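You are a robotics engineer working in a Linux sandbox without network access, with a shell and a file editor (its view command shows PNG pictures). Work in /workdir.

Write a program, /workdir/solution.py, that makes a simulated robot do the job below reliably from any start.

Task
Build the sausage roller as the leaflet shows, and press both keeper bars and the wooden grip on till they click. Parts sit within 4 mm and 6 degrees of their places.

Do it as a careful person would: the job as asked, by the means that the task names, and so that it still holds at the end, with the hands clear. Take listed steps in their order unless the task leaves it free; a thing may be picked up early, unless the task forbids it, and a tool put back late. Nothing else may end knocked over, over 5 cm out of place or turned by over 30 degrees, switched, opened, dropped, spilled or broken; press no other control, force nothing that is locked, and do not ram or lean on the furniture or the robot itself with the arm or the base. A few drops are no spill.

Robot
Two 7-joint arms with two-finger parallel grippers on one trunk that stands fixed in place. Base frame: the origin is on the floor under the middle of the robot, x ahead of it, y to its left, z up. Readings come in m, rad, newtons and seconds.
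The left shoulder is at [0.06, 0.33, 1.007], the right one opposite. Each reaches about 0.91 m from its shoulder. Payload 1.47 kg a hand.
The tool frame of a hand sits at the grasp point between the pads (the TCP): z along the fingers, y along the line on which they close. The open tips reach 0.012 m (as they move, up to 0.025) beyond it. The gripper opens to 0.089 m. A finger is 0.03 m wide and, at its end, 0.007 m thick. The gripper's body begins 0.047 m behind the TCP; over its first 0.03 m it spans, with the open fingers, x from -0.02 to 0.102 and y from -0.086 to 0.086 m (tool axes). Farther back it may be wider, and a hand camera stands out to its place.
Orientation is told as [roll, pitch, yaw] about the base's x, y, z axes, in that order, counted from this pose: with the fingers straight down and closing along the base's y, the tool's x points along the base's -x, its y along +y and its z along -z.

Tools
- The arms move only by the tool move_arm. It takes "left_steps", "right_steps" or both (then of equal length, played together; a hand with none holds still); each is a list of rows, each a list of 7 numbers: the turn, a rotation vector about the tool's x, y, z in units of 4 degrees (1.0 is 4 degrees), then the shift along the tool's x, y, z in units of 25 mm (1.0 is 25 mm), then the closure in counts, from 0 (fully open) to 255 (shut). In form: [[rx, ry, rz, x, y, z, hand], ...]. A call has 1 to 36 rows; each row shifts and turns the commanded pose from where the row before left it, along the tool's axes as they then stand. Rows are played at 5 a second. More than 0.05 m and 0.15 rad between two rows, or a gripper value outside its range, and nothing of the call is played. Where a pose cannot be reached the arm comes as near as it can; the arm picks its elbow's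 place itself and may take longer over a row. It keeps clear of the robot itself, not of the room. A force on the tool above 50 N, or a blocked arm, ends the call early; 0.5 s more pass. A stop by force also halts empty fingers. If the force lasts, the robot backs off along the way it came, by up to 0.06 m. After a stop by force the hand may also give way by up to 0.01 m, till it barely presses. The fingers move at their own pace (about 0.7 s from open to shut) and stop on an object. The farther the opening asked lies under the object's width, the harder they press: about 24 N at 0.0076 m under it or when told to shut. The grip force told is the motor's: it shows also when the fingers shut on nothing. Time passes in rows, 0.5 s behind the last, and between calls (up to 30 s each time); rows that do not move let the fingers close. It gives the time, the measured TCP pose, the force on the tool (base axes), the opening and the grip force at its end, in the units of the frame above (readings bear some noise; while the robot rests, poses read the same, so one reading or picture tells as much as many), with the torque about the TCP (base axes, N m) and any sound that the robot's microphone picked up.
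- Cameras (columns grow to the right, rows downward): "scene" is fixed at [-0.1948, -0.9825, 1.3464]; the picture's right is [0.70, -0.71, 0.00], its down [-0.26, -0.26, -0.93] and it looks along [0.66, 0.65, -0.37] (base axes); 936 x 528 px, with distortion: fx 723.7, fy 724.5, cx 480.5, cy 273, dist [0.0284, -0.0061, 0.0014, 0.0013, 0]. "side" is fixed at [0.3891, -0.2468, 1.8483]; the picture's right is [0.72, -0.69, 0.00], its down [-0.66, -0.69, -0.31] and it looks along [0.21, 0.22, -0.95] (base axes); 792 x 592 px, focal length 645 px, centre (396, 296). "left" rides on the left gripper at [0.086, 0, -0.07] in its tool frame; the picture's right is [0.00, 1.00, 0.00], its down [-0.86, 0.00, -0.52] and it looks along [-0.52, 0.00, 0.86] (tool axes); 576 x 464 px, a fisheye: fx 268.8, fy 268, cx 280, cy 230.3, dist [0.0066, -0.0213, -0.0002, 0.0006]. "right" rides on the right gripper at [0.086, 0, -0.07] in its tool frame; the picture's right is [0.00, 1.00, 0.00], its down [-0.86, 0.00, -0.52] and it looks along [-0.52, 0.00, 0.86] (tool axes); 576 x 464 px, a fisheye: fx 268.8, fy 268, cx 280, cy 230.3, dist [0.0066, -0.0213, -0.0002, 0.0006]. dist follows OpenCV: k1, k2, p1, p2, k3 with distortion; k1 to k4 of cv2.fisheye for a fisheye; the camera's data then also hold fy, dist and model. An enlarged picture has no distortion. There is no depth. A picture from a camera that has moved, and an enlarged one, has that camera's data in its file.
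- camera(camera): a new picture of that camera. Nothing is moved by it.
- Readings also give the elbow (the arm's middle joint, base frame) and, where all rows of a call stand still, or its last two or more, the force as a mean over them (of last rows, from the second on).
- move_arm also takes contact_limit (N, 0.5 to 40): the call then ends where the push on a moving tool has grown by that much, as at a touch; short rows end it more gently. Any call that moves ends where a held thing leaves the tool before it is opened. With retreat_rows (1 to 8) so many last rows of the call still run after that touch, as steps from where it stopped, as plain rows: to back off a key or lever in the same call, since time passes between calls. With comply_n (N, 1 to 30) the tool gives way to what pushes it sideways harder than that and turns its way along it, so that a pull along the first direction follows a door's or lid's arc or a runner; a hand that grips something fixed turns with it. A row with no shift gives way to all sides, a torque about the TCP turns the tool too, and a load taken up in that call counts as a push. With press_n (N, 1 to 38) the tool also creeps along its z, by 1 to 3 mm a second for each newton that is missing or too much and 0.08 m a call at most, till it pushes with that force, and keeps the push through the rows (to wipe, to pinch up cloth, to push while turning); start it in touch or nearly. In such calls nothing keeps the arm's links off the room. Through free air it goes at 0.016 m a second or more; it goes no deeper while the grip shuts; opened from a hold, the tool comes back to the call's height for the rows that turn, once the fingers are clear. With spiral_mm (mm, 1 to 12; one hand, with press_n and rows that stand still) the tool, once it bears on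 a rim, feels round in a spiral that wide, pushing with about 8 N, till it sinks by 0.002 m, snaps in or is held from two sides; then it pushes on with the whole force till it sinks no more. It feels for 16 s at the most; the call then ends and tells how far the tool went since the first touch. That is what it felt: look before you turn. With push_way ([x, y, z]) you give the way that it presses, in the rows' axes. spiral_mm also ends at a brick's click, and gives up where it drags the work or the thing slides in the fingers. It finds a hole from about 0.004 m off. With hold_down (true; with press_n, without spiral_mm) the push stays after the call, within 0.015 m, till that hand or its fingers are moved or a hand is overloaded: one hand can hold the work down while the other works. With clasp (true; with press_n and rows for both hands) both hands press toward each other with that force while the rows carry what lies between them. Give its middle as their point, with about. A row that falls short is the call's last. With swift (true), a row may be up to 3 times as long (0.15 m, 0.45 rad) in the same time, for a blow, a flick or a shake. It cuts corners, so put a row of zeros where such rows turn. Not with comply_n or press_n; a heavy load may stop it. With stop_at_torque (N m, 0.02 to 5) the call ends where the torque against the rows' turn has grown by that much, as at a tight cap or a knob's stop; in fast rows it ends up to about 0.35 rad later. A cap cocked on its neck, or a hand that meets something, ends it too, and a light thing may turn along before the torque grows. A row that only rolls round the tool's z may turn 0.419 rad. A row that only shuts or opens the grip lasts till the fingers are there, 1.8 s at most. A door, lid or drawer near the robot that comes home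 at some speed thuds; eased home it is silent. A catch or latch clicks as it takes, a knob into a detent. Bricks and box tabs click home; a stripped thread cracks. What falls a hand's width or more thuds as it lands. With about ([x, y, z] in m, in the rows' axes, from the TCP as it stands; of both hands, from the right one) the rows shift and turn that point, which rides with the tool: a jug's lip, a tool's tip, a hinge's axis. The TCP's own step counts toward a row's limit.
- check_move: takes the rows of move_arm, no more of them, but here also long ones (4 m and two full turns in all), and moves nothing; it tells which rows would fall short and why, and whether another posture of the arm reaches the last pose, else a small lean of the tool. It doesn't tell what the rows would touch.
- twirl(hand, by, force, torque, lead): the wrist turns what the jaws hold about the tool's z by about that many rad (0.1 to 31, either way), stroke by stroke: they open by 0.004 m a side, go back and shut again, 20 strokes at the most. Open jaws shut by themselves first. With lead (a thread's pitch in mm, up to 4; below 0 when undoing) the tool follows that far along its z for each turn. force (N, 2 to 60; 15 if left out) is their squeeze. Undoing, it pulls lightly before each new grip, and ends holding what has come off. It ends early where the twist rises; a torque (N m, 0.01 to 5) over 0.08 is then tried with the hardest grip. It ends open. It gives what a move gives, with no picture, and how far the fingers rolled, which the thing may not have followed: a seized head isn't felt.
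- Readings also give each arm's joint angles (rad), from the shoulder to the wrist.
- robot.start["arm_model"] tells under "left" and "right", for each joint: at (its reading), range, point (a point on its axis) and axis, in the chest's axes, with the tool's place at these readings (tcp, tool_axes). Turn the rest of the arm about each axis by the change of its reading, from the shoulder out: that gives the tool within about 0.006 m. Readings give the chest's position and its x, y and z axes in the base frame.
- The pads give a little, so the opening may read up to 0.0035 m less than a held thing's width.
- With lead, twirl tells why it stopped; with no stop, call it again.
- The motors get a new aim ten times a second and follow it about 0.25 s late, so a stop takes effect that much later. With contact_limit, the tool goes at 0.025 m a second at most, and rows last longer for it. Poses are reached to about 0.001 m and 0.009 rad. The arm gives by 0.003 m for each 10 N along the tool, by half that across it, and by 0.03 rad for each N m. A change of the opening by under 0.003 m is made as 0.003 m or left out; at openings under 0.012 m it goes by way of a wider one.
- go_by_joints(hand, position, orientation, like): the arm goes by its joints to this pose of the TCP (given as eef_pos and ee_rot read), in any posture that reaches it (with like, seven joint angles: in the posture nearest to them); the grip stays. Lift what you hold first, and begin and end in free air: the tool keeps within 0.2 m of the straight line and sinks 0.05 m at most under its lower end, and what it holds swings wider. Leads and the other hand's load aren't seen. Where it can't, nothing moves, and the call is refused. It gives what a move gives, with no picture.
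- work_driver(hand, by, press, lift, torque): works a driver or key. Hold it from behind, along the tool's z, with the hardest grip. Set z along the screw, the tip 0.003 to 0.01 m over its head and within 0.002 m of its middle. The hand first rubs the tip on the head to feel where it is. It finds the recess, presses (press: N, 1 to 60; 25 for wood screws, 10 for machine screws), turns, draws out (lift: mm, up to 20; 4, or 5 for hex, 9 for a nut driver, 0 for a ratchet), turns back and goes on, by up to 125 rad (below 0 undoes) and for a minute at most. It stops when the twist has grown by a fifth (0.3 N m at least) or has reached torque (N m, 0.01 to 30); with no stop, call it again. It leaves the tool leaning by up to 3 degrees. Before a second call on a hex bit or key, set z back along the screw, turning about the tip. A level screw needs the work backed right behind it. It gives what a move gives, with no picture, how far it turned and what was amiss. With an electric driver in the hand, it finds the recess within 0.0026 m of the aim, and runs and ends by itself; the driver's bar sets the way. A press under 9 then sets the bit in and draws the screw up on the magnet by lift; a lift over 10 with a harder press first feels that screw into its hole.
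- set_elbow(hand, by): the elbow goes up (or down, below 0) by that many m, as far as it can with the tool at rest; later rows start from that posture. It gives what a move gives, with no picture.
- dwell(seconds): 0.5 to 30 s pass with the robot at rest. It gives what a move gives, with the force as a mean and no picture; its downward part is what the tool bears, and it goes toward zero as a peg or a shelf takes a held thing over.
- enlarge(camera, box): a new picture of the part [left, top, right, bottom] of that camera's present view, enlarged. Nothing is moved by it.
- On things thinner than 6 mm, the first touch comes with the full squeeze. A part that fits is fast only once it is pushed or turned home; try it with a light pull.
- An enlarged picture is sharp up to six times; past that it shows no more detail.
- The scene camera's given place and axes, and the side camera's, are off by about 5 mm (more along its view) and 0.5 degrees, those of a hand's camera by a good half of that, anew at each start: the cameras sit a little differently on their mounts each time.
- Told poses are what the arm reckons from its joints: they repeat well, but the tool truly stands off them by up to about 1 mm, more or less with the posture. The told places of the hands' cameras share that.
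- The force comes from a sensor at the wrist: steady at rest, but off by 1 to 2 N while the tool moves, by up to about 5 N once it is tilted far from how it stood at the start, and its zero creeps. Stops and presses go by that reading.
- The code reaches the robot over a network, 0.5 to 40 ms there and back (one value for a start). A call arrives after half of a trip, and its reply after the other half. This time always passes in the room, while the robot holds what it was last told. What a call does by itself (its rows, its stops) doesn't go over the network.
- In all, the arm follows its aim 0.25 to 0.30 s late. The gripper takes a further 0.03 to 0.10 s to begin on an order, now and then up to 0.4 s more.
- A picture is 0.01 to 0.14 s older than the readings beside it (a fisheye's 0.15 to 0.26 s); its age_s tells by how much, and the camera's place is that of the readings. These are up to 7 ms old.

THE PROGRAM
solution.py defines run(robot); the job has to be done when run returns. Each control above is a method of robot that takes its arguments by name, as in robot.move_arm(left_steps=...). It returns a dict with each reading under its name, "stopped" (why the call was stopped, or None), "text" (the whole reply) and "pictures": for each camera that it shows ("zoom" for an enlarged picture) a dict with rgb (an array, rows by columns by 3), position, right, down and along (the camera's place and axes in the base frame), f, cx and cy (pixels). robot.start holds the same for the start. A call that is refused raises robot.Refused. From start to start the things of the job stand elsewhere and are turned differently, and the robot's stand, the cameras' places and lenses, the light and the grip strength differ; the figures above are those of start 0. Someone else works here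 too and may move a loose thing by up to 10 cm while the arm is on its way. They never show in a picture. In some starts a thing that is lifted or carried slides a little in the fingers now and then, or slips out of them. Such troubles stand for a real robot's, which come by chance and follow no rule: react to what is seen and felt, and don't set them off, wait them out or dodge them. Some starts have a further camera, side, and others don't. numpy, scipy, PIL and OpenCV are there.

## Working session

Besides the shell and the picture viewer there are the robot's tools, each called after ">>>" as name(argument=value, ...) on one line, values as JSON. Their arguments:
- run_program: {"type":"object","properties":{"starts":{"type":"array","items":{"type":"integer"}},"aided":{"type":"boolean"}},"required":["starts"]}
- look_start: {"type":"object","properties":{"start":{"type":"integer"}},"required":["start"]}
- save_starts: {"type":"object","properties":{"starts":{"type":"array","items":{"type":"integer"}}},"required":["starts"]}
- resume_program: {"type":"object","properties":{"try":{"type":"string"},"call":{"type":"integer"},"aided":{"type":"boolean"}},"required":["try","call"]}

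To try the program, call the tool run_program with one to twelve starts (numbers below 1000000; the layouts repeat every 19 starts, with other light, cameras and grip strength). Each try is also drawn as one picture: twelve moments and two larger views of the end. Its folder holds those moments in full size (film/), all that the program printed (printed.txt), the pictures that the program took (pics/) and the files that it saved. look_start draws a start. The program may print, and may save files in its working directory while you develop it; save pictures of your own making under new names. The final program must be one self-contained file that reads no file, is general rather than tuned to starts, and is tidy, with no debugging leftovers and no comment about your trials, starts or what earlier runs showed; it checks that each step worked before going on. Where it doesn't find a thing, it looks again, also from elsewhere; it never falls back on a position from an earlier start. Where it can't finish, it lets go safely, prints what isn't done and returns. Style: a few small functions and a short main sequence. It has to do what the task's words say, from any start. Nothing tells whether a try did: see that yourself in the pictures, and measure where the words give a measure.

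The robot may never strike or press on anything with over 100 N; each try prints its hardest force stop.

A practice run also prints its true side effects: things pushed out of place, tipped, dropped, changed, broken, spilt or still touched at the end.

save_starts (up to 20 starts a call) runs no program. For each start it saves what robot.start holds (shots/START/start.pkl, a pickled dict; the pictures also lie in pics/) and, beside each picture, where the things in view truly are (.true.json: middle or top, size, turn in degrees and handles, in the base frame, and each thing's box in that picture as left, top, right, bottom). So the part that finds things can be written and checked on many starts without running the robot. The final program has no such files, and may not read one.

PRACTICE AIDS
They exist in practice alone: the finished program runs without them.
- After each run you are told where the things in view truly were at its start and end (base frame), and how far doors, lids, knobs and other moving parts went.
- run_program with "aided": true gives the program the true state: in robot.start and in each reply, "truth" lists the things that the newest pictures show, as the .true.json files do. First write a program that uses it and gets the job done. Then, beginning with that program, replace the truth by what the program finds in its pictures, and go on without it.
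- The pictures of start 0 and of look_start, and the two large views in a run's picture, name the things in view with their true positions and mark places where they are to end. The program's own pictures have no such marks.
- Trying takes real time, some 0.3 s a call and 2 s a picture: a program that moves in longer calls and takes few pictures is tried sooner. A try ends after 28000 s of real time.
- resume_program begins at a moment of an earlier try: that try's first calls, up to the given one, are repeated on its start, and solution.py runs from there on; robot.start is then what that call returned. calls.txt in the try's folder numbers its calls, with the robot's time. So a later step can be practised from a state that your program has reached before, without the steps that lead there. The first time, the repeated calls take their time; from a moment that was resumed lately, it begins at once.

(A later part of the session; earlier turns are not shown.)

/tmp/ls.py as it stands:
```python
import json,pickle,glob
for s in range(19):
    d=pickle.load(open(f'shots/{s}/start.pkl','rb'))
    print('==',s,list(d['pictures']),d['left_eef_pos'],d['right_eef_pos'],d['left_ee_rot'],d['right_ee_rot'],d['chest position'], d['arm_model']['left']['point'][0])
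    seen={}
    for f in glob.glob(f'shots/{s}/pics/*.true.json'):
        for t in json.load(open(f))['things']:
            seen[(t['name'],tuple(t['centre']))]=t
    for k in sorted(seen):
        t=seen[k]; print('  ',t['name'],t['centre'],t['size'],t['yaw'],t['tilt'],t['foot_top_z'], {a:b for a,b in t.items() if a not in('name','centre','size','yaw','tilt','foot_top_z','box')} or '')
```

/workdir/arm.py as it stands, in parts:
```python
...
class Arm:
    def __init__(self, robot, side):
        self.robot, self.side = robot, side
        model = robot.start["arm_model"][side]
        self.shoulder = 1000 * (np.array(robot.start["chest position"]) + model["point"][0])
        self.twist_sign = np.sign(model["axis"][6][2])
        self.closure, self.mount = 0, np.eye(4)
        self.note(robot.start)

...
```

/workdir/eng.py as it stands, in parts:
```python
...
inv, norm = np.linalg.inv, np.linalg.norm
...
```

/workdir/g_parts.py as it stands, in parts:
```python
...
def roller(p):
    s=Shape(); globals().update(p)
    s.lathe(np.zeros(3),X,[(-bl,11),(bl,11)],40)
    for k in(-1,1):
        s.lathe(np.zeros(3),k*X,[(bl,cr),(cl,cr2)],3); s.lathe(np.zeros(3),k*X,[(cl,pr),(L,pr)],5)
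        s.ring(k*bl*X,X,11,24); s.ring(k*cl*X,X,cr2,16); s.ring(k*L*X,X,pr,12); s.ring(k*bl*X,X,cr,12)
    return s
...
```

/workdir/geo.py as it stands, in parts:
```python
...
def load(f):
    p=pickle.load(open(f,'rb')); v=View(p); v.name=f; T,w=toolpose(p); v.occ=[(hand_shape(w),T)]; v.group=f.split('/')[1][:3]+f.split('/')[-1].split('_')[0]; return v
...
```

```bash
cd /workdir && cat geo.py g_frame.py g_parts.py x2.py mont.py; python tmp/ls.py | head -80
```

```text
from eng import *
import pickle,glob
np.set_printoptions(suppress=True,linewidth=160,precision=2)
def hand_shape(w):
    s=Shape()
    s.solid([-24,-42,-150],[24,42,-44])
    for k in(-1,1):
        s.solid([-16,k*w/2,-25],[16,k*(w/2+8),26-13*(w/89)**2]); s.solid([-16,k*w/2,-60],[16,k*(w/2+14),12-13*(w/89)**2]); s.solid([-20,k*w/2,-70],[20,k*(w/2+40),-15-13*(w/89)**2])
    return s
def toolpose(p):
    r=p['reading']; h=p['cam']
    return pose(np.array(r[h+'_eef_pos'])*1000,Rotation.from_euler('xyz',r[h+'_ee_rot']).as_matrix()@np.diag([-1.,1,-1])),r[h+'_grip_width']*1000
def load(f):
    p=pickle.load(open(f,'rb')); v=View(p); v.name=f; T,w=toolpose(p); v.occ=[(hand_shape(w),T)]; v.group=f.split('/')[1][:3]+f.split('/')[-1].split('_')[0]; return v
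def draw(v,items,out=None,s=2):
    im=cv2.resize(v.data['rgb'][:,:,::-1],None,fx=s,fy=s,interpolation=cv2.INTER_CUBIC)
    for sh,T in items:
        _,_,uv,_,_=visible_edges(v,sh,T,getattr(v,'occ',[]))
        for u in uv: cv2.circle(im,(int((u[0]+.5)*s*16-8),int((u[1]+.5)*s*16-8)),24,(0,255,0),-1,cv2.LINE_AA,4)
    if out: cv2.imwrite(out,im)
    return im
def bundle(views,make,P,sig,T0,Tsig,mount0=np.zeros(6),msig=[3,3,3,.3,.3,.3],reaches=(6,4,3,2,1.5,1,1,.7,.7),fixed_until=3,gsig=[.5,.5,.5,.1,.1,.1]):
    names=list(P); groups=sorted({v.group for v in views}); n=len(names)
    x=np.zeros(n+12+6*len(groups)); prior=np.r_[[sig.get(k,2) for k in names],Tsig,msig,np.tile(gsig,len(groups))]
    def state(x):
        return make({k:P[k]+x[i] for i,k in enumerate(names)}),T0@twist(x[n:n+6])
    def cam(v,x):
        g=groups.index(v.group); return v.told@twist(mount0+x[n+6:n+12])@twist(x[n+12+6*g:n+18+6*g])
    for it,reach in enumerate(reaches):
        sh,T=state(x); H=np.diag(1/prior**2); g=-x/prior**2
        if it<fixed_until: H[:n,:n]+=np.eye(n)*1e6
        pert=[state(x+np.eye(len(x))[i]*1e-3) for i in range(n+6)]; res=[]
        for v in views:
            v.T=cam(v,x); idx,pts,uv,nm,sc=visible_edges(v,sh,T,v.occ)
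            if len(idx)<5: continue
            rp=np.maximum(reach*sc,2.0); d,st=edge_offsets(v,uv,nm,rp)
            J=np.zeros((len(idx),len(x))); eye=carry(inv(T),v.T[:3,3])
            for i,(s2,T2) in enumerate(pert): J[:,i]=((v.pixels(carry(T2,s2.outline(eye)[0][idx]))-uv)*nm).sum(1)/1e-3
            gi=groups.index(v.group)
            for i in [*range(n+6,n+12),*range(n+12+6*gi,n+18+6*gi)]:
                v.T=cam(v,x+np.eye(len(x))[i]*1e-3); J[:,i]=((v.pixels(carry(T,pts))-uv)*nm).sum(1)/1e-3
            v.T=cam(v,x)
            w=np.minimum(st/0.08,1)**2*np.clip(1-(d/rp)**2,0,1)**2/((0.4*sc)**2+1)
            H+=(J*w[:,None]).T@J; g+=J.T@(w*d); res.append((d/sc)[st>0.05])
        x+=np.linalg.solve(H,g); res=np.concatenate(res)
    print('median res mm',np.median(abs(res)),len(res))
    sh,T=state(x); C=np.sqrt(np.diag(inv(H)))
    for v in views: v.T=cam(v,x)
    print({k:(round(float(P[k]+x[i]),2),round(float(C[i]),2)) for i,k in enumerate(names)})
    print('pose',untwist(T),'mount',mount0+x[n+6:n+12]); print('groups',x[n+12:].reshape(-1,6))
    return sh,T,mount0+x[n+6:n+12]
from geo import *
def make(p):
    s=Shape(); globals().update(p)
    for i in(-1,1):
        s.solid([i*xi,-L,0],[i*xo,L,t]); s.solid([-xi,i*yi,0],[xi,i*L,t])
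        for z in(0,t):
            s.line([i*xi,-yi,z],[i*xi,yi,z],30); s.line([-xi,i*yi,z],[xi,i*yi,z],20); s.line([-xo,i*L,z],[xo,i*L,z],20)
            s.line([i*xo,20,z],[i*xo,L,z],15); s.line([i*xo,-20,z],[i*xo,-L,z],15)
            s.line([xo,i*tw,z],[tx,i*tw,z],10)
        for j in(-1,1):
            s.solid([i*(a-pw),j*p0,t],[i*(a+pw),j*p1,ph])
            for k in(-1,1):
                s.line([i*a+k*pw,j*p0,ph],[i*a+k*pw,j*p1,ph],6)
                s.line([i*a+k*pw,j*p1,t],[i*a+k*pw,j*p1,ph],10)
                s.solid([i*a+k*ji,j*j0,t],[i*a+k*jo,j*p0,jh-2])
                s.line([i*a+k*jo,j*j0,t],[i*a+k*jo,j*j0,jh],10); s.line([i*a+k*ji,j*j0,t],[i*a+k*ji,j*j0,jc],10)
                s.line([i*a+k*jo,j*j0,jh],[i*a+k*jo,j*p0,jh],5); s.line([i*a+k*jm,j*j0,jh],[i*a+k*jm,j*p0,jh],5)
                s.line([i*a+k*jm,j*j0,jh],[i*a+k*jo,j*j0,jh],2); s.line([i*a+k*jm,j*j0,jh],[i*a+k*ji,j*j0,jc],2)
            for y in(p0,p1): s.line([i*a-pw,j*y,ph],[i*a+pw,j*y,ph],5)
            o=np.array([i*a,j*py,0]); s.lathe(o,Z,[(ph,pr),(pc,pr),(pt,pr2)],3); s.ring(o+pt*Z,Z,pr2,12)
    s.solid([xo,-tw,0],[tx,tw,t])
    for z in(0,t): s.line([tx,-tw,z],[tx,tw,z],8)
    o=np.array([gx,0,0]); s.lathe(o,Z,[(t,gr),(gc,gr),(gt,gr2)],5); s.ring(o+gt*Z,Z,gr2,16); s.ring(o+t*Z,Z,gr,16)
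    return s
P=dict(xi=68,xo=95,L=128,yi=98,t=6,tw=16,tx=146,a=81,pw=6.5,p0=110,p1=127,ph=46,ji=2.5,jo=6.5,j0=100,jh=46,jc=43,jm=4,py=119,pr=3.2,pc=52,pt=54,pr2=2,gx=132,gr=5,gc=25,gt=26,gr2=4)
if __name__=='__main__':
    fs=[f for f in sorted(glob.glob('runs/004*/f[012]_*.pkl')+glob.glob('runs/006*/f*.pkl'))]
    V=[load(f) for f in fs]
    T0=pose([711.3,-24.4,740],turn([0,0,84]))
    sh,T,m=bundle(V,make,P,{},T0,[5,5,.01,.01,.01,1],reaches=(6,5,4,3,3,2.5,2,2,1.5,1.5,1,1,1,.7,.7,.7))
    sel=['004_start5/f1_p0','004_start5/f2_p1','006_start5/f3_p1','006_start5/f3_tab','006_start5/f5_p0','006_start5/f3_wide']
    for i,n in enumerate(sel): draw([v for v in V if n in v.name][0],[(sh,T)],f'tmp/o{i}.png',1)
from geo import *
M=np.array([-0.06,-0.55,0.94,0.,0.36,-0.03]); ms=[.2,.2,.2,.03,.03,.03]
def rail(p):
    s=Shape(); globals().update(p)
    s.solid([-L,-h,-20],[L,h,20-nd])
    xs=[-L]+[c*pitch+k*nm for c in range(-2,3) for k in(-1,1)]+[L]
    for a,b in zip(xs[::2],xs[1::2]):
        s.solid([a,-h,0],[b,h,top])
        for k in(-1,1): s.line([a,k*h,top],[b,k*h,top],8)
        for e in(a,b): s.line([e,-h,top],[e,h,top],4)
    for c in range(-2,3):
        for k in(-1,1):
            s.line([c*pitch+k*nw,-h,nc],[c*pitch+k*nw,h,nc],3)
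            for j in(-1,1):
                s.line([c*pitch+k*nm,j*h,top],[c*pitch+k*nw,j*h,nc],3); s.line([c*pitch+k*nw,j*h,nc],[c*pitch+k*nw,j*h,20-nd],4)
            s.line([c*pitch-nw,k*h,20-nd],[c*pitch+nw,k*h,20-nd],3)
    for k in(-1,1):
        s.line([-L,k*h,-20],[L,k*h,-20],20)
        for j in(-1,1): s.line([j*L,k*h,-20],[j*L,k*h,top],8)
    return s
def bar(p):
    s=Shape(); globals().update(p); s.solid([-L,-h,-7],[L,h,top])
    for k in(-1,1):
        for z in(-7,top): s.line([-L,k*h,z],[L,k*h,z],40); s.line([k*L,-h,z],[k*L,h,z],6)
        s.ring([k*hx,0,top],Z,hr,20)
    return s
def roller(p):
    s=Shape(); globals().update(p)
    s.lathe(np.zeros(3),X,[(-bl,11),(bl,11)],40)
    for k in(-1,1):
        s.lathe(np.zeros(3),k*X,[(bl,cr),(cl,cr2)],3); s.lathe(np.zeros(3),k*X,[(cl,pr),(L,pr)],5)
        s.ring(k*bl*X,X,11,24); s.ring(k*cl*X,X,cr2,16); s.ring(k*L*X,X,pr,12); s.ring(k*bl*X,X,cr,12)
    return s
def grip(p):
    s=Shape(); globals().update(p)
    s.lathe(np.zeros(3),Z,[(z0,r0),(-20,r1),(-9,r2),(2,r3),(13,r4),(20,r5),(z6,r6),(z7,r7)],6)
    s.ring(z0*Z,Z,r0,24);s.ring(z7*Z,Z,r7,12)
    return s
V=[load(f) for f in sorted(glob.glob('runs/006*/t[0-3]_*.pkl'))]
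rs=(5,4,3,3,2,2,1.5,1.5,1,1,1,.7,.7)
sh,T,_=bundle(V,rail,dict(L=109.5,h=2,top=20,pitch=40,nm=6,nw=3.4,nc=17.5,nd=12),{},pose([704,344,764],turn([0,0,4])),[3,3,.5,1,.01,1],M,ms,rs)
f=lambda n:[v for v in V if n in v.name][0]
draw(f('t0_rail.'),[(sh,T)],'tmp/o0.png',1);draw(f('t1_railend'),[(sh,T)],'tmp/o1.png',1)
sh,T,_=bundle(V,bar,dict(L=126,h=7,top=7,hx=118,hr=3.6),{},pose([710,254,751],turn([0,0,4])),[3,3,.01,.01,.01,1],M,ms,rs)
draw(f('t2_bar'),[(sh,T)],'tmp/o2.png',1)
V=[load(f) for f in sorted(glob.glob('runs/006*/t[4-6]_grip.pkl'))]
sh,T,_=bundle(V,grip,dict(z0=-33,r0=12,r1=12,r2=12,r3=13,r4=14.3,r5=14.5,z6=28,r6=13,z7=33,r7=6),{},pose([605,206,757.5],turn([0,0,-57])@turn([0,87,0])),[3,3,1,3,3,.01],M,ms,rs)
draw(f('t5_grip'),[(sh,T)],'tmp/o3.png',1)
V=[load(f) for f in sorted(glob.glob('runs/007*/r*.pkl'))]
sh,T,_=bundle(V,roller,dict(bl=73,cl=79,cr=6,cr2=5,pr=3,L=91),{},pose([659,-277,755],turn([0,0,-92])),[1,1,.01,.01,.01,1],np.zeros(6),[3,3,3,.3,.3,.3],rs)
draw(f('r1_e0'),[(sh,T)],'tmp/o4.png',1);draw(f('r2_e0'),[(sh,T)],'tmp/o5.png',1)
import pickle
def run(robot):
    arms={s:Arm(robot,s) for s in SIDES}; out={}
    def snap(a,name,*args):
        v=a.look(*args); out[a.side+'_'+name]=dict(v.data,T=a.T,width=a.width)
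    for s,k in SIDES.items():
        a=arms[s]; print(a.move(camera_over([620,k*400],1080,180,25),rest=3))
    for s,k in SIDES.items():
        a=arms[s]
        print(a.move(camera_over([620,k*320],1080,180,25),rest=3)); snap(a,'tray'); snap(a,'trayz',np.array([700,k*320,740.]),450)
        print(a.move(camera_over([600,k*20],1060,180-k*30,25),rest=3)); snap(a,'mid'); snap(a,'midz',np.array([680,0,740.]),400)
        for i,yaw in enumerate((180+k*60,180-k*120)):
            T=pose([620,k*40,930],pointing(0,0,yaw)); print(a.move(T,rest=3),untwist(inv(T)@a.T).round(1),a.twist); snap(a,f'cal{i}')
        print(a.move(camera_over([620,k*400],1080,180,25)))
    pickle.dump(out,open('survey.pkl','wb'))
import sys,cv2,numpy as np
# usage: mont.py out cols width files...
out,cols,w=sys.argv[1],int(sys.argv[2]),int(sys.argv[3])
ims=[cv2.imread(f) for f in sys.argv[4:]]
ims=[cv2.resize(i,(w,int(round(i.shape[0]*w/i.shape[1]))),interpolation=cv2.INTER_AREA if i.shape[1]>w else cv2.INTER_CUBIC) for i in ims]
h=max(i.shape[0] for i in ims)
ims=[cv2.copyMakeBorder(i,0,h-i.shape[0],0,0,cv2.BORDER_CONSTANT) for i in ims]
for i,f in zip(ims,sys.argv[4:]): cv2.putText(i,f.split('/')[-1],(4,14),0,0.45,(0,255,255),1)
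while len(ims)%cols: ims.append(np.zeros_like(ims[0]))
cv2.imwrite(out,np.vstack([np.hstack(ims[k:k+cols]) for k in range(0,len(ims),cols)]))
python3.13: can't open file '/workdir/tmp/ls.py': [Errno 2] No such file or directory
```

```bash
cd /workdir && ls tmp | head -30; ls runs; ls shots/0 shots/0/pics; ls start0 start0/pics; cat shots/0/pics/*scene.true.json | head -60
```

```text
a.png
an.py
b.png
c.png
o0.png
o1.png
o2.png
o3.png
o4.png
o5.png
reach.py
side0.png
side12.png
side16.png
side4.png
side8.png
002_start5
003_start5
004_start5
005_start5
006_start5
007_start5
008_start0
008_start1
008_start10
008_start15
008_start16
008_start9
shots/0:
pics
start.pkl

shots/0/pics:
000_left.json
000_left.png
000_left.true.json
000_right.json
000_right.png
000_right.true.json
000_scene.json
000_scene.png
000_scene.true.json
000_side.json
000_side.png
000_side.true.json
start0:
pics

start0/pics:
000_left.json
000_left.png
000_right.json
000_right.png
000_scene.json
000_scene.png
000_side.json
000_side.png
{"time_s": 0.0, "things": [{"name": "sausage roller frame", "centre": [0.663, 0.014, 0.767], "size": [0.241, 0.256, 0.054], "yaw": -101.0, "tilt": 0, "foot_top_z": [0.74, 0.794], "box": [345, 263, 502, 346]}, {"name": "notched side rail", "centre": [0.64, 0.432, 0.764], "size": [0.219, 0.004, 0.04], "yaw": 0.0, "tilt": 0, "foot_top_z": [0.744, 0.784], "box": [260, 239, 343, 277]}, {"name": "notched side rail", "centre": [0.64, 0.387, 0.764], "size": [0.219, 0.004, 0.04], "yaw": 0.0, "tilt": 0, "foot_top_z": [0.744, 0.784], "box": [271, 243, 354, 283]}, {"name": "steel roller", "centre": [0.559, -0.356, 0.755], "size": [0.182, 0.022, 0.022], "yaw": -82.0, "tilt": 2, "foot_top_z": [0.744, 0.766], "box": [490, 377, 590, 420]}, {"name": "steel roller", "centre": [0.611, -0.349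, 0.755], "size": [0.182, 0.022, 0.022], "yaw": -82.0, "tilt": 2, "foot_top_z": [0.744, 0.766], "box": [508, 364, 607, 405]}, {"name": "steel roller", "centre": [0.662, -0.341, 0.755], "size": [0.182, 0.022, 0.022], "yaw": -82.0, "tilt": 2, "foot_top_z": [0.744, 0.766], "box": [525, 353, 622, 390]}, {"name": "steel roller", "centre": [0.714, -0.334, 0.755], "size": [0.182, 0.022, 0.022], "yaw": -82.0, "tilt": 2, "foot_top_z": [0.744, 0.766], "box": [541, 342, 636, 378]}, {"name": "steel roller", "centre": [0.852, -0.415, 0.751], "size": [0.182, 0.022, 0.022], "yaw": 78.0, "tilt": 0, "foot_top_z": [0.74, 0.762], "box": [634, 329, 713, 372]}, {"name": "black keeper bar", "centre": [0.64, 0.342, 0.751], "size": [0.014, 0.252, 0.014], "yaw": -90.0, "tilt": 0, "foot_top_z": [0.744, 0.758], "box": [275, 255, 373, 292]}, {"name": "black keeper bar", "centre": [0.641, 0.297, 0.751], "size": [0.014, 0.252, 0.014], "yaw": -90.0, "tilt": 0, "foot_top_z": [0.744, 0.758], "box": [287, 260, 384, 297]}, {"name": "wooden roller grip", "centre": [0.618, 0.235, 0.758], "size": [0.029, 0.029, 0.066], "yaw": 168.0, "tilt": 87, "foot_top_z": [0.741, 0.774], "box": [329, 276, 361, 294]}, {"name": "roller rail tray", "centre": [0.64, 0.339, 0.751], "size": [0.26, 0.28, 0.022], "yaw": -90.0, "tilt": 0, "foot_top_z": [0.74, 0.762], "box": [241, 244, 412, 312]}, {"name": "roller tray", "centre": [0.662, -0.341, 0.747], "size": [0.23, 0.28, 0.014], "yaw": -82.0, "tilt": 0, "foot_top_z": [0.74, 0.754], "box": [465, 325, 671, 442]}]}
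```

```bash
cd /workdir && mkdir -p tmp && python - <<'E'
import pickle,cv2,numpy as np
for s in (0,10):
    d=pickle.load(open(f'runs/008_start{s}/survey.pkl','rb'))
    for k,v in d.items():
        cv2.imwrite(f'tmp/s{s}_{k}.png',v['rgb'][:,:,::-1])
    print(d.keys())
E
python mont.py tmp/m.png 4 480 tmp/s0_left_tray.png tmp/s0_left_trayz.png tmp/s0_left_mid.png tmp/s0_left_midz.png tmp/s0_right_tray.png tmp/s0_right_trayz.png tmp/s0_right_cal0.png tmp/s0_right_cal1.png && echo ok
```

```text
dict_keys(['left_tray', 'left_trayz', 'left_mid', 'left_midz', 'left_cal0', 'left_cal1', 'right_tray', 'right_trayz', 'right_mid', 'right_midz', 'right_cal0', 'right_cal1'])
dict_keys(['left_tray', 'left_trayz', 'left_mid', 'left_midz', 'left_cal0', 'left_cal1', 'right_tray', 'right_trayz', 'right_mid', 'right_midz', 'right_cal0', 'right_cal1'])
ok
```

View /workdir/tmp/m.png

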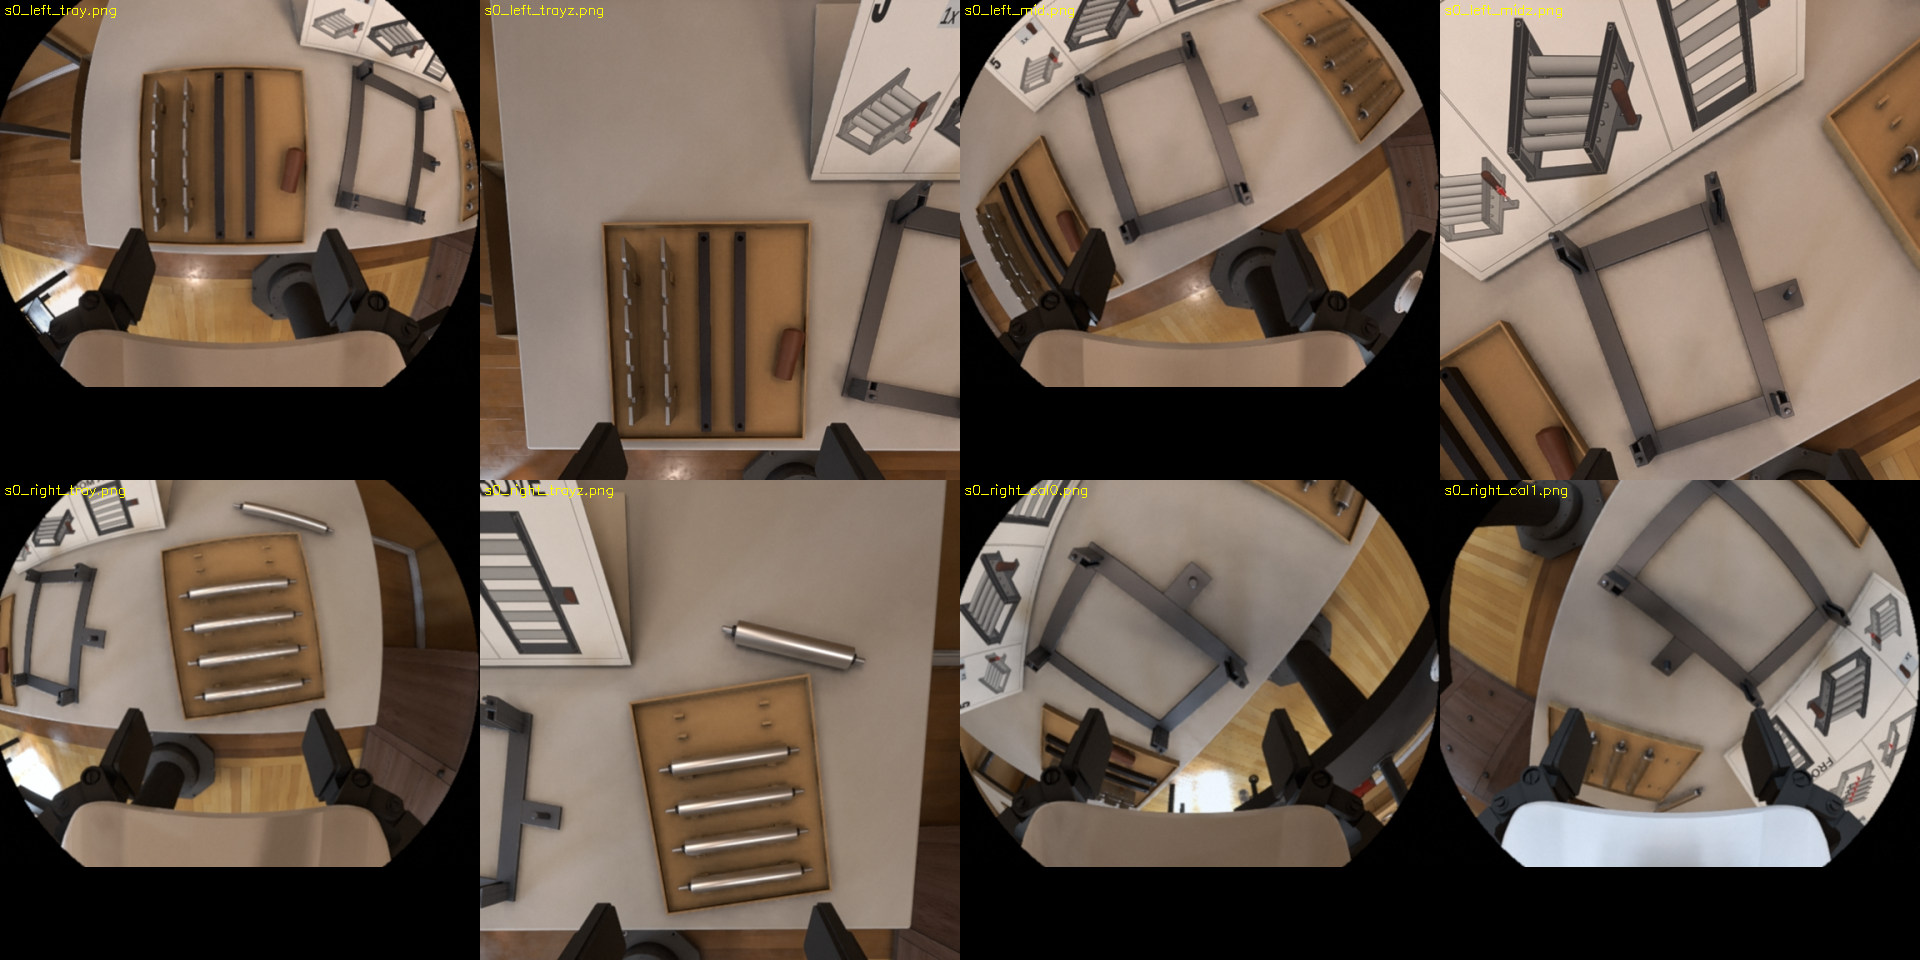

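```bash
cd /workdir && cat > ls.py <<'E'
import json,glob
for s in range(19):
    th={}
    for f in glob.glob(f'shots/{s}/pics/*.true.json'):
        for t in json.load(open(f))['things']: th[(t['name'],tuple(t['centre']))]=t
    def g(n): return [t for (k,_),t in sorted(th.items()) if n in k and ('tray' in n or 'tray' not in k)]
    f=lambda t:'(%d,%d,%d|%d%s)'%(*[round(1000*c) for c in t['centre']],t['yaw'],'' if t['tilt'] in(0,2) else '|t%d'%t['tilt'])
    print(s,'F',*map(f,g('frame')),'G',*map(f,g('grip')),'LT',*map(f,g('rail tray')),'RT',*map(f,g('roller tray')),'rol',f(g('steel')[0]),f(g('steel')[-1]), [k for k,_ in th if not any(n in k for n in('frame','grip','tray','steel','rail','bar'))])
E
python ls.py
```

```text
0 F (663,14,767|-101) G (618,235,758|168|t87) LT (640,339,751|-90) RT (662,-341,747|-82) rol (559,-356,755|-82) (852,-415,751|78) []
1 F (651,14,767|3) G (642,207,758|-13|t87) LT (678,312,751|-89) RT rol (556,-290,755|-94|t11) (882,-391,751|78) []
2 F (679,36,767|-93) G (571,234,757|11|t87) LT (668,327,751|-90) RT rol (563,-275,755|-95) (770,-295,755|-95) []
3 F (660,-1,767|4) G (577,229,758|27|t87) LT RT rol (558,-327,755|-94) (765,-342,755|-94) []
4 F (665,-51,767|-94) G (703,195,758|138|t87) LT RT rol (558,-352,755|-84) (765,-328,755|-84) []
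5 F (714,1,767|84) G (605,206,758|33|t87) LT RT rol (607,-276,755|-92) (815,-283,755|-92) []
6 F (681,31,767|-88) G (755,196,754|176|t87) LT (658,400,751|-88) RT rol (560,-252,755|-96) (767,-275,755|-96) []
7 F (636,41,767|3) G (714,260,758|-126|t87) LT (669,350,751|-86) RT (674,-261,747|-88) rol (569,-264,755|-88) (777,-258,755|-88) []
8 F (654,-16,767|89) G (519,184,753|172|t86) LT (680,310,751|-90) RT (673,-312,747|-89) rol (568,-315,755|-89) (776,-310,755|-89) []
9 F (669,-15,767|-87) G (724,204,758|-174|t87) LT (668,307,751|-88) RT (676,-320,747|-88) rol (572,-323,755|-88) (778,-289,756|91|t1) []
10 F (685,-57,767|172) G (696,184,777|-87) LT (692,274,751|-87) RT rol (621,-357,755|-88) (829,-350,755|-88) []
11 F (640,33,767|-93) G (581,296,758|130|t87) LT RT rol (566,-238,755|-94) (773,-254,755|-94) []
12 F (700,-58,767|-85) G (749,177,757|69|t87) LT (716,266,751|-92) RT rol (613,-392,755|-86) (821,-379,755|-86) []
13 F (700,-9,767|84) G (664,228,758|-21|t87) LT (712,306,751|-96) RT rol (621,-315,755|-90) (829,-315,755|-90) []
14 F (704,61,767|93) G (652,259,758|-21|t87) LT RT rol (604,-208,755|-89) (812,-205,755|-89) []
15 F (655,-25,767|-89) G (592,212,757|122|t86) LT (656,300,751|-83) RT (661,-337,747|-84) rol (558,-349,755|-84) (904,-360,751|-90) []
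16 F (663,-89,767|-76) G (622,151,757|83|t86) LT (664,233,751|-94) RT (665,-427,747|-87) rol (561,-432,755|-87) (768,-421,755|-87) []
17 F (670,-47,767|-94) G (605,136,758|5|t87) LT RT rol (564,-365,755|-89) (772,-360,755|-89) []
18 F (686,30,767|-90) G (697,243,758|74|t87) LT (669,329,751|-88) RT (661,-246,747|-82) rol (558,-261,755|-82) (764,-232,755|-82) []
```

```bash
cd /workdir && mkdir -p src && cat > src/a_geo.py <<'E'
"""Builds the sausage roller. Lengths are in mm, angles in degrees, poses are 4 x 4 matrices."""
from functools import cache
from itertools import product

import cv2
import numpy as np
from numpy.linalg import inv, norm
from scipy.spatial.transform import Rotation

X, Y, Z = np.eye(3)
TABLE = 740


# Geometry

def turn(vector):
    return Rotation.from_rotvec(vector, degrees=True).as_matrix()


def pose(at=(0, 0, 0), axes=np.eye(3)):
    T = np.eye(4)
    T[:3, :3], T[:3, 3] = axes, at
    return T


def twist(step):
    """The pose of six numbers: a shift and a rotation vector."""
    return pose(step[:3], turn(step[3:]))


def untwist(T):
    return np.r_[T[:3, 3], Rotation.from_matrix(T[:3, :3]).as_rotvec(degrees=True)]


def spun(vector):
    return pose(axes=turn(vector))


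def raised(T, height):
    return pose(height * Z) @ T


def carry(T, points):
    return np.asarray(points, float) @ T[:3, :3].T + T[:3, 3]


def wrap(angle):
    return (angle + 180) % 360 - 180


def bearing(vector):
    return np.degrees(np.arctan2(vector[1], vector[0]))


class Shape:
    """A rigid thing: the edges that a picture shows of it, and the boxes and cylinders that it fills."""

    def __init__(self):
        self.edges, self.cones, self.solids = [], [], []

    def line(self, a, b, count):
        a, b = np.array(a, float), np.array(b, float)
        along = np.linspace(0, 1, 2 * count + 1)[1::2, None]
        self.edges.append(np.c_[a + along * (b - a), np.tile((b - a) / norm(b - a), (count, 1))])

    def ring(self, centre, axis, radius, count):
        u, v = np.roll(axis, 1), np.roll(axis, 2)
        angle = np.linspace(0, 2 * np.pi, count, endpoint=False)[:, None]
        self.edges.append(np.c_[centre + radius * (np.cos(angle) * u + np.sin(angle) * v),
                                np.cos(angle) * v - np.sin(angle) * u])

    def solid(self, low, high, axis=None):
        low, high = np.array(low, float), np.array(high, float)
        self.solids.append(((low + high) / 2, abs(high - low) / 2, axis))

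    def lathe(self, origin, axis, profile, count):
        """A turned body; the profile lists places along the axis with their radii."""
        for (s0, r0), (s1, r1) in zip(profile, profile[1:]):
            for k in np.linspace(0, 1, 2 * count + 1)[1::2]:
                self.cones.append([*(origin + (s0 + k * (s1 - s0)) * axis), *axis, r0 + k * (r1 - r0),
                                   (r1 - r0) / (s1 - s0)])
            across = min(r0, r1) * (1 - abs(axis))
            self.solid(origin + s0 * axis - across, origin + s1 * axis + across, axis)

    def outline(self, eye):
        """The edge points that face the eye, silhouettes of round parts included, and their directions."""
        rows = list(self.edges)
        if self.cones:
            centre, axis, radius, slope = np.split(np.array(self.cones), [3, 6, 7], axis=1)
            height = ((eye - centre) * axis).sum(1, keepdims=True)
            out = eye - centre - height * axis
            far = norm(out, axis=1, keepdims=True) + 1e-9
            cos = (radius + slope * height) / far
            for side in (-1, 1):
                ray = (cos * out + side * np.sqrt(np.maximum(1 - cos ** 2, 0)) * np.cross(axis, out)) / far
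                rows.append(np.c_[centre + radius * ray, axis + slope * ray][abs(cos[:, 0]) < 1])
        rows = np.vstack(rows)
        rows = rows[~self.hides(eye, rows[:, :3], -0.15)]
        return rows[:, :3], rows[:, 3:]

    def hides(self, eye, points, margin):
        """Which of the points lie behind one of the solids."""
        hidden = np.zeros(len(points), bool)
        ray = eye - points + 1e-9
        for centre, half, axis in self.solids:
            start, half = points - centre, half + margin
            ends = np.sort([(-half - start) / ray, (half - start) / ray], axis=0)
            enter, leave = ends[0].max(1), ends[1].min(1)
            if axis is not None:
                flat = 1 - abs(axis)
                a, b, c = ray ** 2 @ flat, start * ray @ flat, start ** 2 @ flat - (half * flat).max() ** 2
                root = np.sqrt(np.maximum(b * b - a * c, 0))
                enter, leave = np.maximum(enter, (-b - root) / a), np.minimum(leave, (-b + root) / a)
            hidden |= np.maximum(enter, 0) < np.minimum(leave, 1)
        return hidden

    def distance(self, points):
        """How near the nearest of the points comes to the solids."""
        nearest = np.inf
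        for centre, half, axis in self.solids:
            out = abs(points - centre) - half
            if axis is not None:
                flat = 1 - abs(axis)
                out = np.c_[out @ abs(axis), norm((points - centre) * flat, axis=1) - (half * flat).max()]
            nearest = min(nearest, (norm(np.maximum(out, 0), axis=1) + np.minimum(out.max(1), 0)).min())
        return nearest


# The things of the kit. A part's x runs along its length; the frame's x points to its tab.

SIGNS = (-1, 1)


def frame_shape():
    s = Shape()
    for i in SIGNS:
        s.solid([i * 69, -128, 0], [i * 95, 128, 4])
        s.solid([-69, i * 100, 0], [69, i * 128, 4])
        for z in (0, 4):
            s.line([i * 69, -100, z], [i * 69, 100, z], 24)
            s.line([-69, i * 100, z], [69, i * 100, z], 20)
            s.line([-95, i * 128, z], [95, i * 128, z], 20)
            s.line([95, i * 16, z], [146, i * 16, z], 12)
            s.line([146, 0, z], [146, i * 16, z], 5)
            for j in SIGNS:
                s.line([i * 95, j * 20, z], [i * 95, j * 128, z], 12)
    for x, j in product((-82, 82), SIGNS):
        s.solid([x - 6.4, j * 110, 4], [x + 6.4, j * 126, 44])
        s.lathe(np.array([x, j * 118, 0]), Z, [(44, 3), (53, 3)], 4)
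        s.ring([x, j * 118, 54], Z, 2, 8)
        for y in (110, 126):
            s.line([x - 6.4, j * y, 44], [x + 6.4, j * y, 44], 5)
        for k in SIGNS:
            s.solid([x + k * 2.35, j * 100, 4], [x + k * 6.4, j * 110, 42])
            s.line([x + k * 6.4, j * 100, 44], [x + k * 6.4, j * 126, 44], 10)
            s.line([x + k * 3.8, j * 100, 44], [x + k * 3.8, j * 110, 44], 4)
            for y in (100, 126):
                s.line([x + k * 6.4, j * y, 4], [x + k * 6.4, j * y, 44], 8)
    s.solid([95, -16, 0], [146, 16, 4])
    s.lathe(130 * X, Z, [(4, 4.9), (27, 4.9)], 6)
    s.ring([130, 0, 28], Z, 3.9, 12)
    return s


def rail_shape():
    s = Shape()
    s.solid([-109.5, -2, -20], [109.5, 2, 8])
    ends = [-109.5, *(40 * notch + k * 6.5 for notch in range(-2, 3) for k in SIGNS), 109.5]
    for a, b in zip(ends[::2], ends[1::2]):
        s.solid([a, -2, 8], [b, 2, 20])
        for k, x in zip(SIGNS, (a, b)):
            s.line([a, 2 * k, 20], [b, 2 * k, 20], 6)
            s.line([x, -1.5, 20], [x, 1.5, 20], 4)
    for notch, k in product(range(-80, 81, 40), SIGNS):
        s.line([notch - 3.5, 2 * k, 8], [notch + 3.5, 2 * k, 8], 2)
        s.line([notch + 3.5 * k, -1.5, 17], [notch + 3.5 * k, 1.5, 17], 2)
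        for j in SIGNS:
            s.line([notch + 3.5 * k, 2 * j, 8], [notch + 3.5 * k, 2 * j, 17], 2)
    for k in SIGNS:
        s.line([-109.5, 2 * k, -20], [109.5, 2 * k, -20], 12)
        for j in SIGNS:
            s.line([109.5 * j, 2 * k, -20], [109.5 * j, 2 * k, 20], 6)
    return s


def bar_shape():
    s = Shape()
    s.solid([-126, -7, -7], [126, 7, 7])
    for k in SIGNS:
        s.ring([118 * k, 0, 7], Z, 3.4, 12)
        for z in (-7, 7):
            s.line([-126, 7 * k, z], [126, 7 * k, z], 25)
            s.line([126 * k, -6, z], [126 * k, 6, z], 8)
    return s


def roller_shape():
    s = Shape()
    s.lathe(0 * X, X, [(-73, 11), (73, 11)], 24)
    for k in SIGNS:
        s.lathe(0 * X, k * X, [(73, 5.5), (78.7, 5.5)], 3)
        s.lathe(0 * X, k * X, [(78.7, 3), (91, 3)], 5)
        for along, radius, count in ((73, 11, 24), (78.7, 5.5, 12), (91, 3, 8)):
            s.ring(k * along * X, X, radius, count)
    return s


def grip_shape():
    s = Shape()
    s.lathe(0 * X, X, [(-33, 12), (-21, 12), (-9, 12), (2, 12.9), (13, 14.1), (20, 14.3), (29, 13.2), (33, 5.7)], 5)
    s.ring(-33 * X, X, 12, 32)
    s.ring(29 * X, X, 13.2, 24)
    return s


def tray_shape(half_width, height):
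    s = Shape()
    s.solid([-140, -half_width, 0], [140, half_width, 4])
    for k in SIGNS:
        s.solid([140 * k, -half_width, 0], [137 * k, half_width, height])
        s.solid([-140, half_width * k, 0], [140, (half_width - 3) * k, height])
        for z in (0, height):
            s.line([140 * k, -half_width, z], [140 * k, half_width, z], 25)
            s.line([-140, half_width * k, z], [140, half_width * k, z], 25)
    return s


SHAPES = {"frame": frame_shape(), "rail": rail_shape(), "bar": bar_shape(), "roller": roller_shape(),
          "grip": grip_shape(), "rail tray": tray_shape(130, 22), "roller tray": tray_shape(115, 14)}


def hand_shape(width):
    """The gripper at this opening, in the tool's axes."""
    s, tip = Shape(), 24.5 - 12.5 * (max(width - 30, 0) / 59) ** 1.5
    for k in SIGNS:
        for half, thick, back, front in ((16, 7, 42, 0), (9, 13, 60, 10), (18, 36, 75, 40)):
            s.solid([-half, k * width / 2, tip - back], [half, k * (width / 2 + thick), tip - front])
    s.solid([-30, -50, -150], [30, 50, -44])
    s.solid([-60, -25, -125], [-30, 25, -80])
    return s


class Thing:
    def __init__(self, kind, T, score=1.0):
        self.kind, self.shape, self.T, self.score = kind, SHAPES[kind], T, score


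E
cat > src/b_see.py <<'E'
# Seeing

class View:
    """A picture, its camera's pose and the things that may stand in the way."""

    def __init__(self, picture, mount=np.eye(4), screens=()):
        self.data, self.screens = picture, list(screens)
        axes = np.array([picture["right"], picture["down"], picture["along"]]).T
        self.T = pose(1000 * np.array(picture["position"]), Rotation.from_matrix(axes).as_matrix()) @ mount
        self.image = cv2.GaussianBlur(np.log(picture["rgb"].astype(np.float32) + 20), (0, 0), 0.8)

    def pixels(self, points):
        x, y, z = np.moveaxis(carry(inv(self.T), points), -1, 0)
        lens = self.data
        if lens.get("model") == "fisheye":
            off = np.hypot(x, y) + 1e-9
            angle = np.arctan2(off, z)
            scale = angle * np.polyval([*lens["dist"][::-1], 1], np.minimum(angle, 1.3) ** 2) / off
        else:
            scale = 1 / np.maximum(z, 1e-3)
        return np.stack([lens["cx"] + lens["f"] * scale * x, lens["cy"] + lens.get("fy", lens["f"]) * scale * y], -1)

    def inside(self, uv):
        lens, (height, width) = self.data, self.image.shape[:2]
        ok = (uv.min(-1) > 3) & (uv[..., 0] < width - 4) & (uv[..., 1] < height - 4)
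        if lens.get("model") == "fisheye":
            ok &= norm(uv - [lens["cx"], lens["cy"]], axis=-1) < 1.03 * lens["f"]
        return ok

    def sample(self, uv):
        return cv2.remap(self.image, uv.astype(np.float32), None, cv2.INTER_LINEAR, borderMode=cv2.BORDER_REPLICATE)

    def edges(self, shape, T):
        """The shape's edge points in sight, their normals in the picture and their pixels per mm."""
        eye = self.T[:3, 3]
        points, ways = shape.outline(carry(inv(T), eye))
        points, ways = carry(T, points), ways @ T[:3, :3].T
        uv = self.pixels(points)
        along = self.pixels(points + ways) - uv
        scale = norm(self.pixels(points + self.T[:3, 0]) - uv, axis=1)
        ok = self.inside(uv) & (norm(along, axis=1) > 0.25 * scale)
        for screen, at in self.screens:
            ok[ok] = ~screen.hides(carry(inv(at), eye), carry(inv(at), points[ok]), 0.3)
        return points[ok], along[ok, ::-1] * [1, -1] / norm(along[ok], axis=1, keepdims=True), scale[ok]

    def offsets(self, points, normal, reach):
        """For each point the way to the likeliest edge within reach pixels along its normal, and its contrast."""
        steps = np.linspace(-1, 1, 25)
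        across = self.pixels(points)[:, None] + (reach[:, None] * steps)[..., None] * normal[:, None]
        side = (normal[:, ::-1] * [1, -1])[:, None]
        gap = np.maximum(reach / 12, 0.75)[:, None, None] * normal[:, None]
        slope = sum(self.sample(across + k * side + gap) - self.sample(across + k * side - gap) for k in (-2, 0, 2))
        strength = norm(slope, axis=2) / 3
        peak = (strength[:, 1:-1] >= strength[:, :-2]) & (strength[:, 1:-1] > strength[:, 2:])
        best = (peak * strength[:, 1:-1] * np.exp(-2 * steps[1:-1] ** 2)).argmax(1) + 1
        before, top, after = (strength[np.arange(len(points)), best + k] for k in (-1, 0, 1))
        fine = np.clip(0.5 * (before - after) / np.minimum(before - 2 * top + after, -1e-6), -0.5, 0.5)
        return (steps[best] + fine / 12) * reach, top * peak.any(1)


def leverage(T, points, slopes):
    """How the points' offsets answer to a twist of the pose T."""
    slopes = slopes @ T[:3, :3]
    return np.c_[slopes, np.radians(np.cross(carry(inv(T), points), slopes))]


LYING = (5, 5, 0.3, 0.1, 0.1, 3)


def fit(views, kind, T, spread=LYING, axes=np.eye(3), reach=3, mount_spread=6 * (1e-4,)):
    """Draw a thing's edges onto the pictures' edges, straying from T by about spread along and about the axes.

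    Gives the thing, scored by the share of its edges that were found, and the correction of the camera's mount.
    """
    basis, cameras = pose(T[:3, 3], axes), [view.T for view in views]
    x, trust = np.zeros(12), np.r_[spread, mount_spread] ** -2.0
    for within in np.geomspace(reach, 0.7, 7):
        at = basis @ twist(x[:6])
        normal_matrix, pull, found = np.diag(trust), -trust * x, [np.zeros(5)]
        for view in views:
            points, normal, scale = view.edges(SHAPES[kind], at @ inv(basis) @ T)
            if len(points):
                limit = np.maximum(within * scale, 2)
                offset, contrast = view.offsets(points, normal, limit)
                slopes = ((view.pixels(points + np.eye(3)[:, None]) - view.pixels(points)) * normal).sum(2).T
                rows = np.c_[leverage(at, points, slopes), -leverage(view.T, points, slopes)]
                found.append((np.minimum(contrast / 0.08, 1) * np.clip(1 - (offset / limit) ** 2, 0, 1)) ** 2)
                weight = found[-1] / ((0.4 * scale) ** 2 + 1)
                normal_matrix += weight * rows.T @ rows
                pull += weight * offset @ rows
        x += np.linalg.solve(normal_matrix, pull)
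        for view, camera in zip(views, cameras):
            view.T = camera @ twist(x[6:])
    return Thing(kind, basis @ twist(x[:6]) @ inv(basis) @ T, np.concatenate(found).mean()), twist(x[6:])


CELL = 1.5


def search(view, kind, rest, centre, reach, count):
    """The likeliest poses of a thing that rests like this, turned any way, within reach of a spot."""
    eye = rest[:3, 3] + [0, 1, 2000]
    points, ways = SHAPES[kind].outline(carry(inv(rest), eye))
    points, ways = carry(rest, points), ways @ rest[:3, :3].T
    level = abs(ways[:, 2]) < 0.8
    points, ways = points[level][::level.sum() // 150 + 1], ways[level][::level.sum() // 150 + 1]
    size, rim = 2 * int(reach / CELL), int(norm(points[:, :2], axis=1).max() / CELL) + 2
    steps = CELL * (np.arange(size + 2 * rim) - size // 2 - rim)
    ground = np.stack(np.meshgrid(centre[0] + steps, centre[1] + steps, 0, indexing="ij"), -1)[:, :, 0]

    @cache
    def edge_maps(height):
        uv = view.pixels(ground + height * Z)
        dx, dy = np.gradient(cv2.GaussianBlur(view.sample(uv), (0, 0), 0.6), axis=(0, 1))
        slopes = [norm(dy * np.cos(a) - dx * np.sin(a), axis=2) for a in np.radians(range(0, 180, 15), dtype="f")]
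        return [np.clip((slopes[k] - 2 * slopes[k - 6]) / 0.06, 0, 1) * view.inside(uv) for k in range(12)]

    best, yaws = np.zeros((size, size), "f"), np.zeros((size, size))
    for yaw in np.arange(0, 360 if kind in ("frame", "grip") else 180, 70 / rim):
        score = np.zeros_like(best)
        for (x, y, z), way in zip(points @ turn(yaw * Z).T, bearing(ways.T) + yaw):
            i, j = rim + round(x / CELL), rim + round(y / CELL)
            score += edge_maps(4 * round(z / 4))[round(way / 15) % 12][i:i + size, j:j + size]
        yaws[score > best] = yaw
        best = np.maximum(best, score)
    peaks = np.argwhere(best == cv2.dilate(best, np.ones((15, 15))))
    peaks = peaks[np.argsort(-best[tuple(peaks.T)])[:count]]
    return [(best[i, j] / len(points), pose(ground[i + rim, j + rim], turn(yaws[i, j] * Z)) @ rest) for i, j in peaks]


E
cat > dv.py <<'E'
import pickle,glob,json,time,sys
exec(open('/workdir/src/a_geo.py').read()+open('/workdir/src/b_see.py').read())
np.set_printoptions(suppress=True,linewidth=170,precision=2)
def mkview(p,mount=np.eye(4)): return View(p,mount,[(hand_shape(p['width']),p['T'])])
def show(t): return '%s(%.1f,%.1f,%.1f|%.1f) %.2f'%(t.kind,*t.T[:3,3],bearing(t.T[:3,0]),t.score)
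def draw(v,things,out=None,s=1):
    im=cv2.resize(v.data['rgb'][:,:,::-1],None,fx=s,fy=s,interpolation=cv2.INTER_CUBIC)
    for n,t in enumerate(things):
        for u in v.pixels(v.edges(t.shape,t.T)[0]): cv2.circle(im,(int((u[0]+.5)*s*16-8),int((u[1]+.5)*s*16-8)),18,[(0,255,0),(0,0,255),(255,128,0)][n%3],-1,cv2.LINE_AA,4)
    if out: cv2.imwrite(out,im)
    return im
def truth(s):
    th={}
    for f in glob.glob(f'/workdir/shots/{s%19}/pics/*.true.json'):
        for t in json.load(open(f))['things']: th[(t['name'],tuple(t['centre']))]=t
    return list(th.values())
E
cat > t1.py <<'E'
from dv import *
mounts={}
for s in (0,1,9,10,15,16):
    d=pickle.load(open(f'runs/008_start{s}/survey.pkl','rb'))
    for side in('left','right'):
        t=time.time()
        v=mkview(d[side+'_mid'])
        c=search(v,'frame',pose(TABLE*Z),[680,0],150,3); t1=time.time()-t
        f,_=fit([v],'frame',c[0][1],(9,9,6,.5,.5,3),reach=6)
        V=[mkview(d[side+'_'+n]) for n in('mid','midz','cal0','cal1')]
        T=c[0][1]
        f1,m=fit(V,'frame',T,(9,9,.01,.01,.01,3),reach=12,mount_spread=(3,3,4,.3,.3,.3))
        f2,m2=fit(V,'frame',f1.T,(9,9,.01,.01,.01,3),reach=3,mount_spread=(3,3,4,.3,.3,.3))
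        mounts[s,side]=m@m2
        print(s,side,'%.1f %.1f'%(t1,time.time()-t),[round(float(a),2) for a,_ in c],show(f),'|',show(f2),untwist(m@m2),untwist(m2)[:3],[round(float(fit([v],'frame',f2.T,6*(1e-3,),reach=.7)[0].score),2) for v in V])
pickle.dump(mounts,open('tmp/mounts.pkl','wb'))
E
python t1.py
```

```text
0 left 2.4 3.0 [0.78, 0.49, 0.46] frame(668.8,38.0,740.2|-100.8) 0.79 | frame(667.6,38.9,740.0|-100.7) 0.79 [ 0.68  2.29  1.46  0.22 -0.18 -0.13] [0.01 0.06 0.06] [0.77, 0.82, 0.77, 0.79]
0 right 2.3 3.0 [0.57, 0.4, 0.37] frame(666.6,44.2,733.3|-100.7) 0.75 | frame(668.5,39.4,740.0|-100.5) 0.75 [ 3.94  1.37 -5.89  0.    0.2  -0.09] [ 0.07 -0.19 -0.23] [0.73, 0.8, 0.7, 0.76]
1 left 2.7 3.4 [0.75, 0.44, 0.44] frame(628.3,14.7,737.1|3.2) 0.79 | frame(625.6,13.2,740.0|2.8) 0.81 [ 0.53  2.12 -2.    0.06  0.27  0.41] [-0.03  0.03  0.05] [0.77, 0.84, 0.78, 0.81]
1 right 2.3 2.9 [0.53, 0.37, 0.37] frame(623.9,8.7,732.4|3.4) 0.69 | frame(624.9,12.6,740.0|3.9) 0.79 [-1.35 -1.83 -9.75  0.06  0.17 -1.04] [ 2.17 -1.6  -0.64] [0.75, 0.82, 0.77, 0.78]
9 left 2.2 2.9 [0.77, 0.5, 0.47] frame(668.4,12.1,741.1|-87.7) 0.79 | frame(667.9,10.5,740.0|-87.7) 0.79 [ 3.08 -1.29  1.44 -0.08 -0.28 -0.08] [ 0.05 -0.03 -0.01] [0.78, 0.81, 0.76, 0.77]
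9 right 2.3 2.9 [0.75, 0.48, 0.42] frame(670.0,10.1,736.9|-87.6) 0.80 | frame(667.9,10.0,740.0|-87.4) 0.79 [-1.09  3.74 -1.31  0.31  0.07 -0.21] [-0.07  0.05  0.05] [0.78, 0.81, 0.76, 0.78]
10 left 2.3 2.9 [0.72, 0.41, 0.41] frame(709.7,-60.8,739.5|172.6) 0.76 | frame(710.2,-59.9,740.0|172.0) 0.76 [-1.18  1.27  0.74  0.28 -0.37  0.59] [0.01 0.07 0.08] [0.75, 0.78, 0.74, 0.76]
10 right 2.7 3.4 [0.63, 0.38, 0.37] frame(708.6,-55.3,735.2|172.3) 0.78 | frame(711.3,-61.2,740.0|172.1) 0.79 [ 6.95  0.96 -4.37  0.   -0.15  0.12] [ 1.26  0.36 -0.12] [0.76, 0.82, 0.79, 0.77]
15 left 2.5 3.2 [0.76, 0.46, 0.45] frame(656.4,0.2,742.8|-89.7) 0.83 | frame(656.0,0.2,740.0|-89.5) 0.83 [-0.42 -0.22  2.98  0.02  0.1  -0.19] [-0.03 -0.01  0.02] [0.81, 0.86, 0.83, 0.82]
15 right 2.4 3.0 [0.7, 0.41, 0.4] frame(651.0,0.8,735.3|-89.2) 0.79 | frame(655.9,0.8,740.0|-88.9) 0.78 [ 1.2  -3.89 -4.22  0.03  0.27 -0.29] [-0.14 -0.29 -0.02] [0.77, 0.83, 0.76, 0.76]
16 left 2.2 2.9 [0.72, 0.42, 0.42] frame(656.0,-64.4,741.5|-75.5) 0.76 | frame(656.8,-65.0,740.0|-76.0) 0.74 [ 1.13 -2.67  1.74 -0.18 -0.31  0.31] [ 0.12 -0.03  0.02] [0.74, 0.76, 0.7, 0.74]
16 right 2.4 3.0 [0.73, 0.46, 0.46] frame(662.0,-64.9,736.9|-75.7) 0.74 | frame(656.9,-63.6,740.0|-75.9) 0.68 [-0.87  1.34 -2.59 -0.41 -0.53  0.16] [0.07 0.08 0.02] [0.72, 0.67, 0.64, 0.69]
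```

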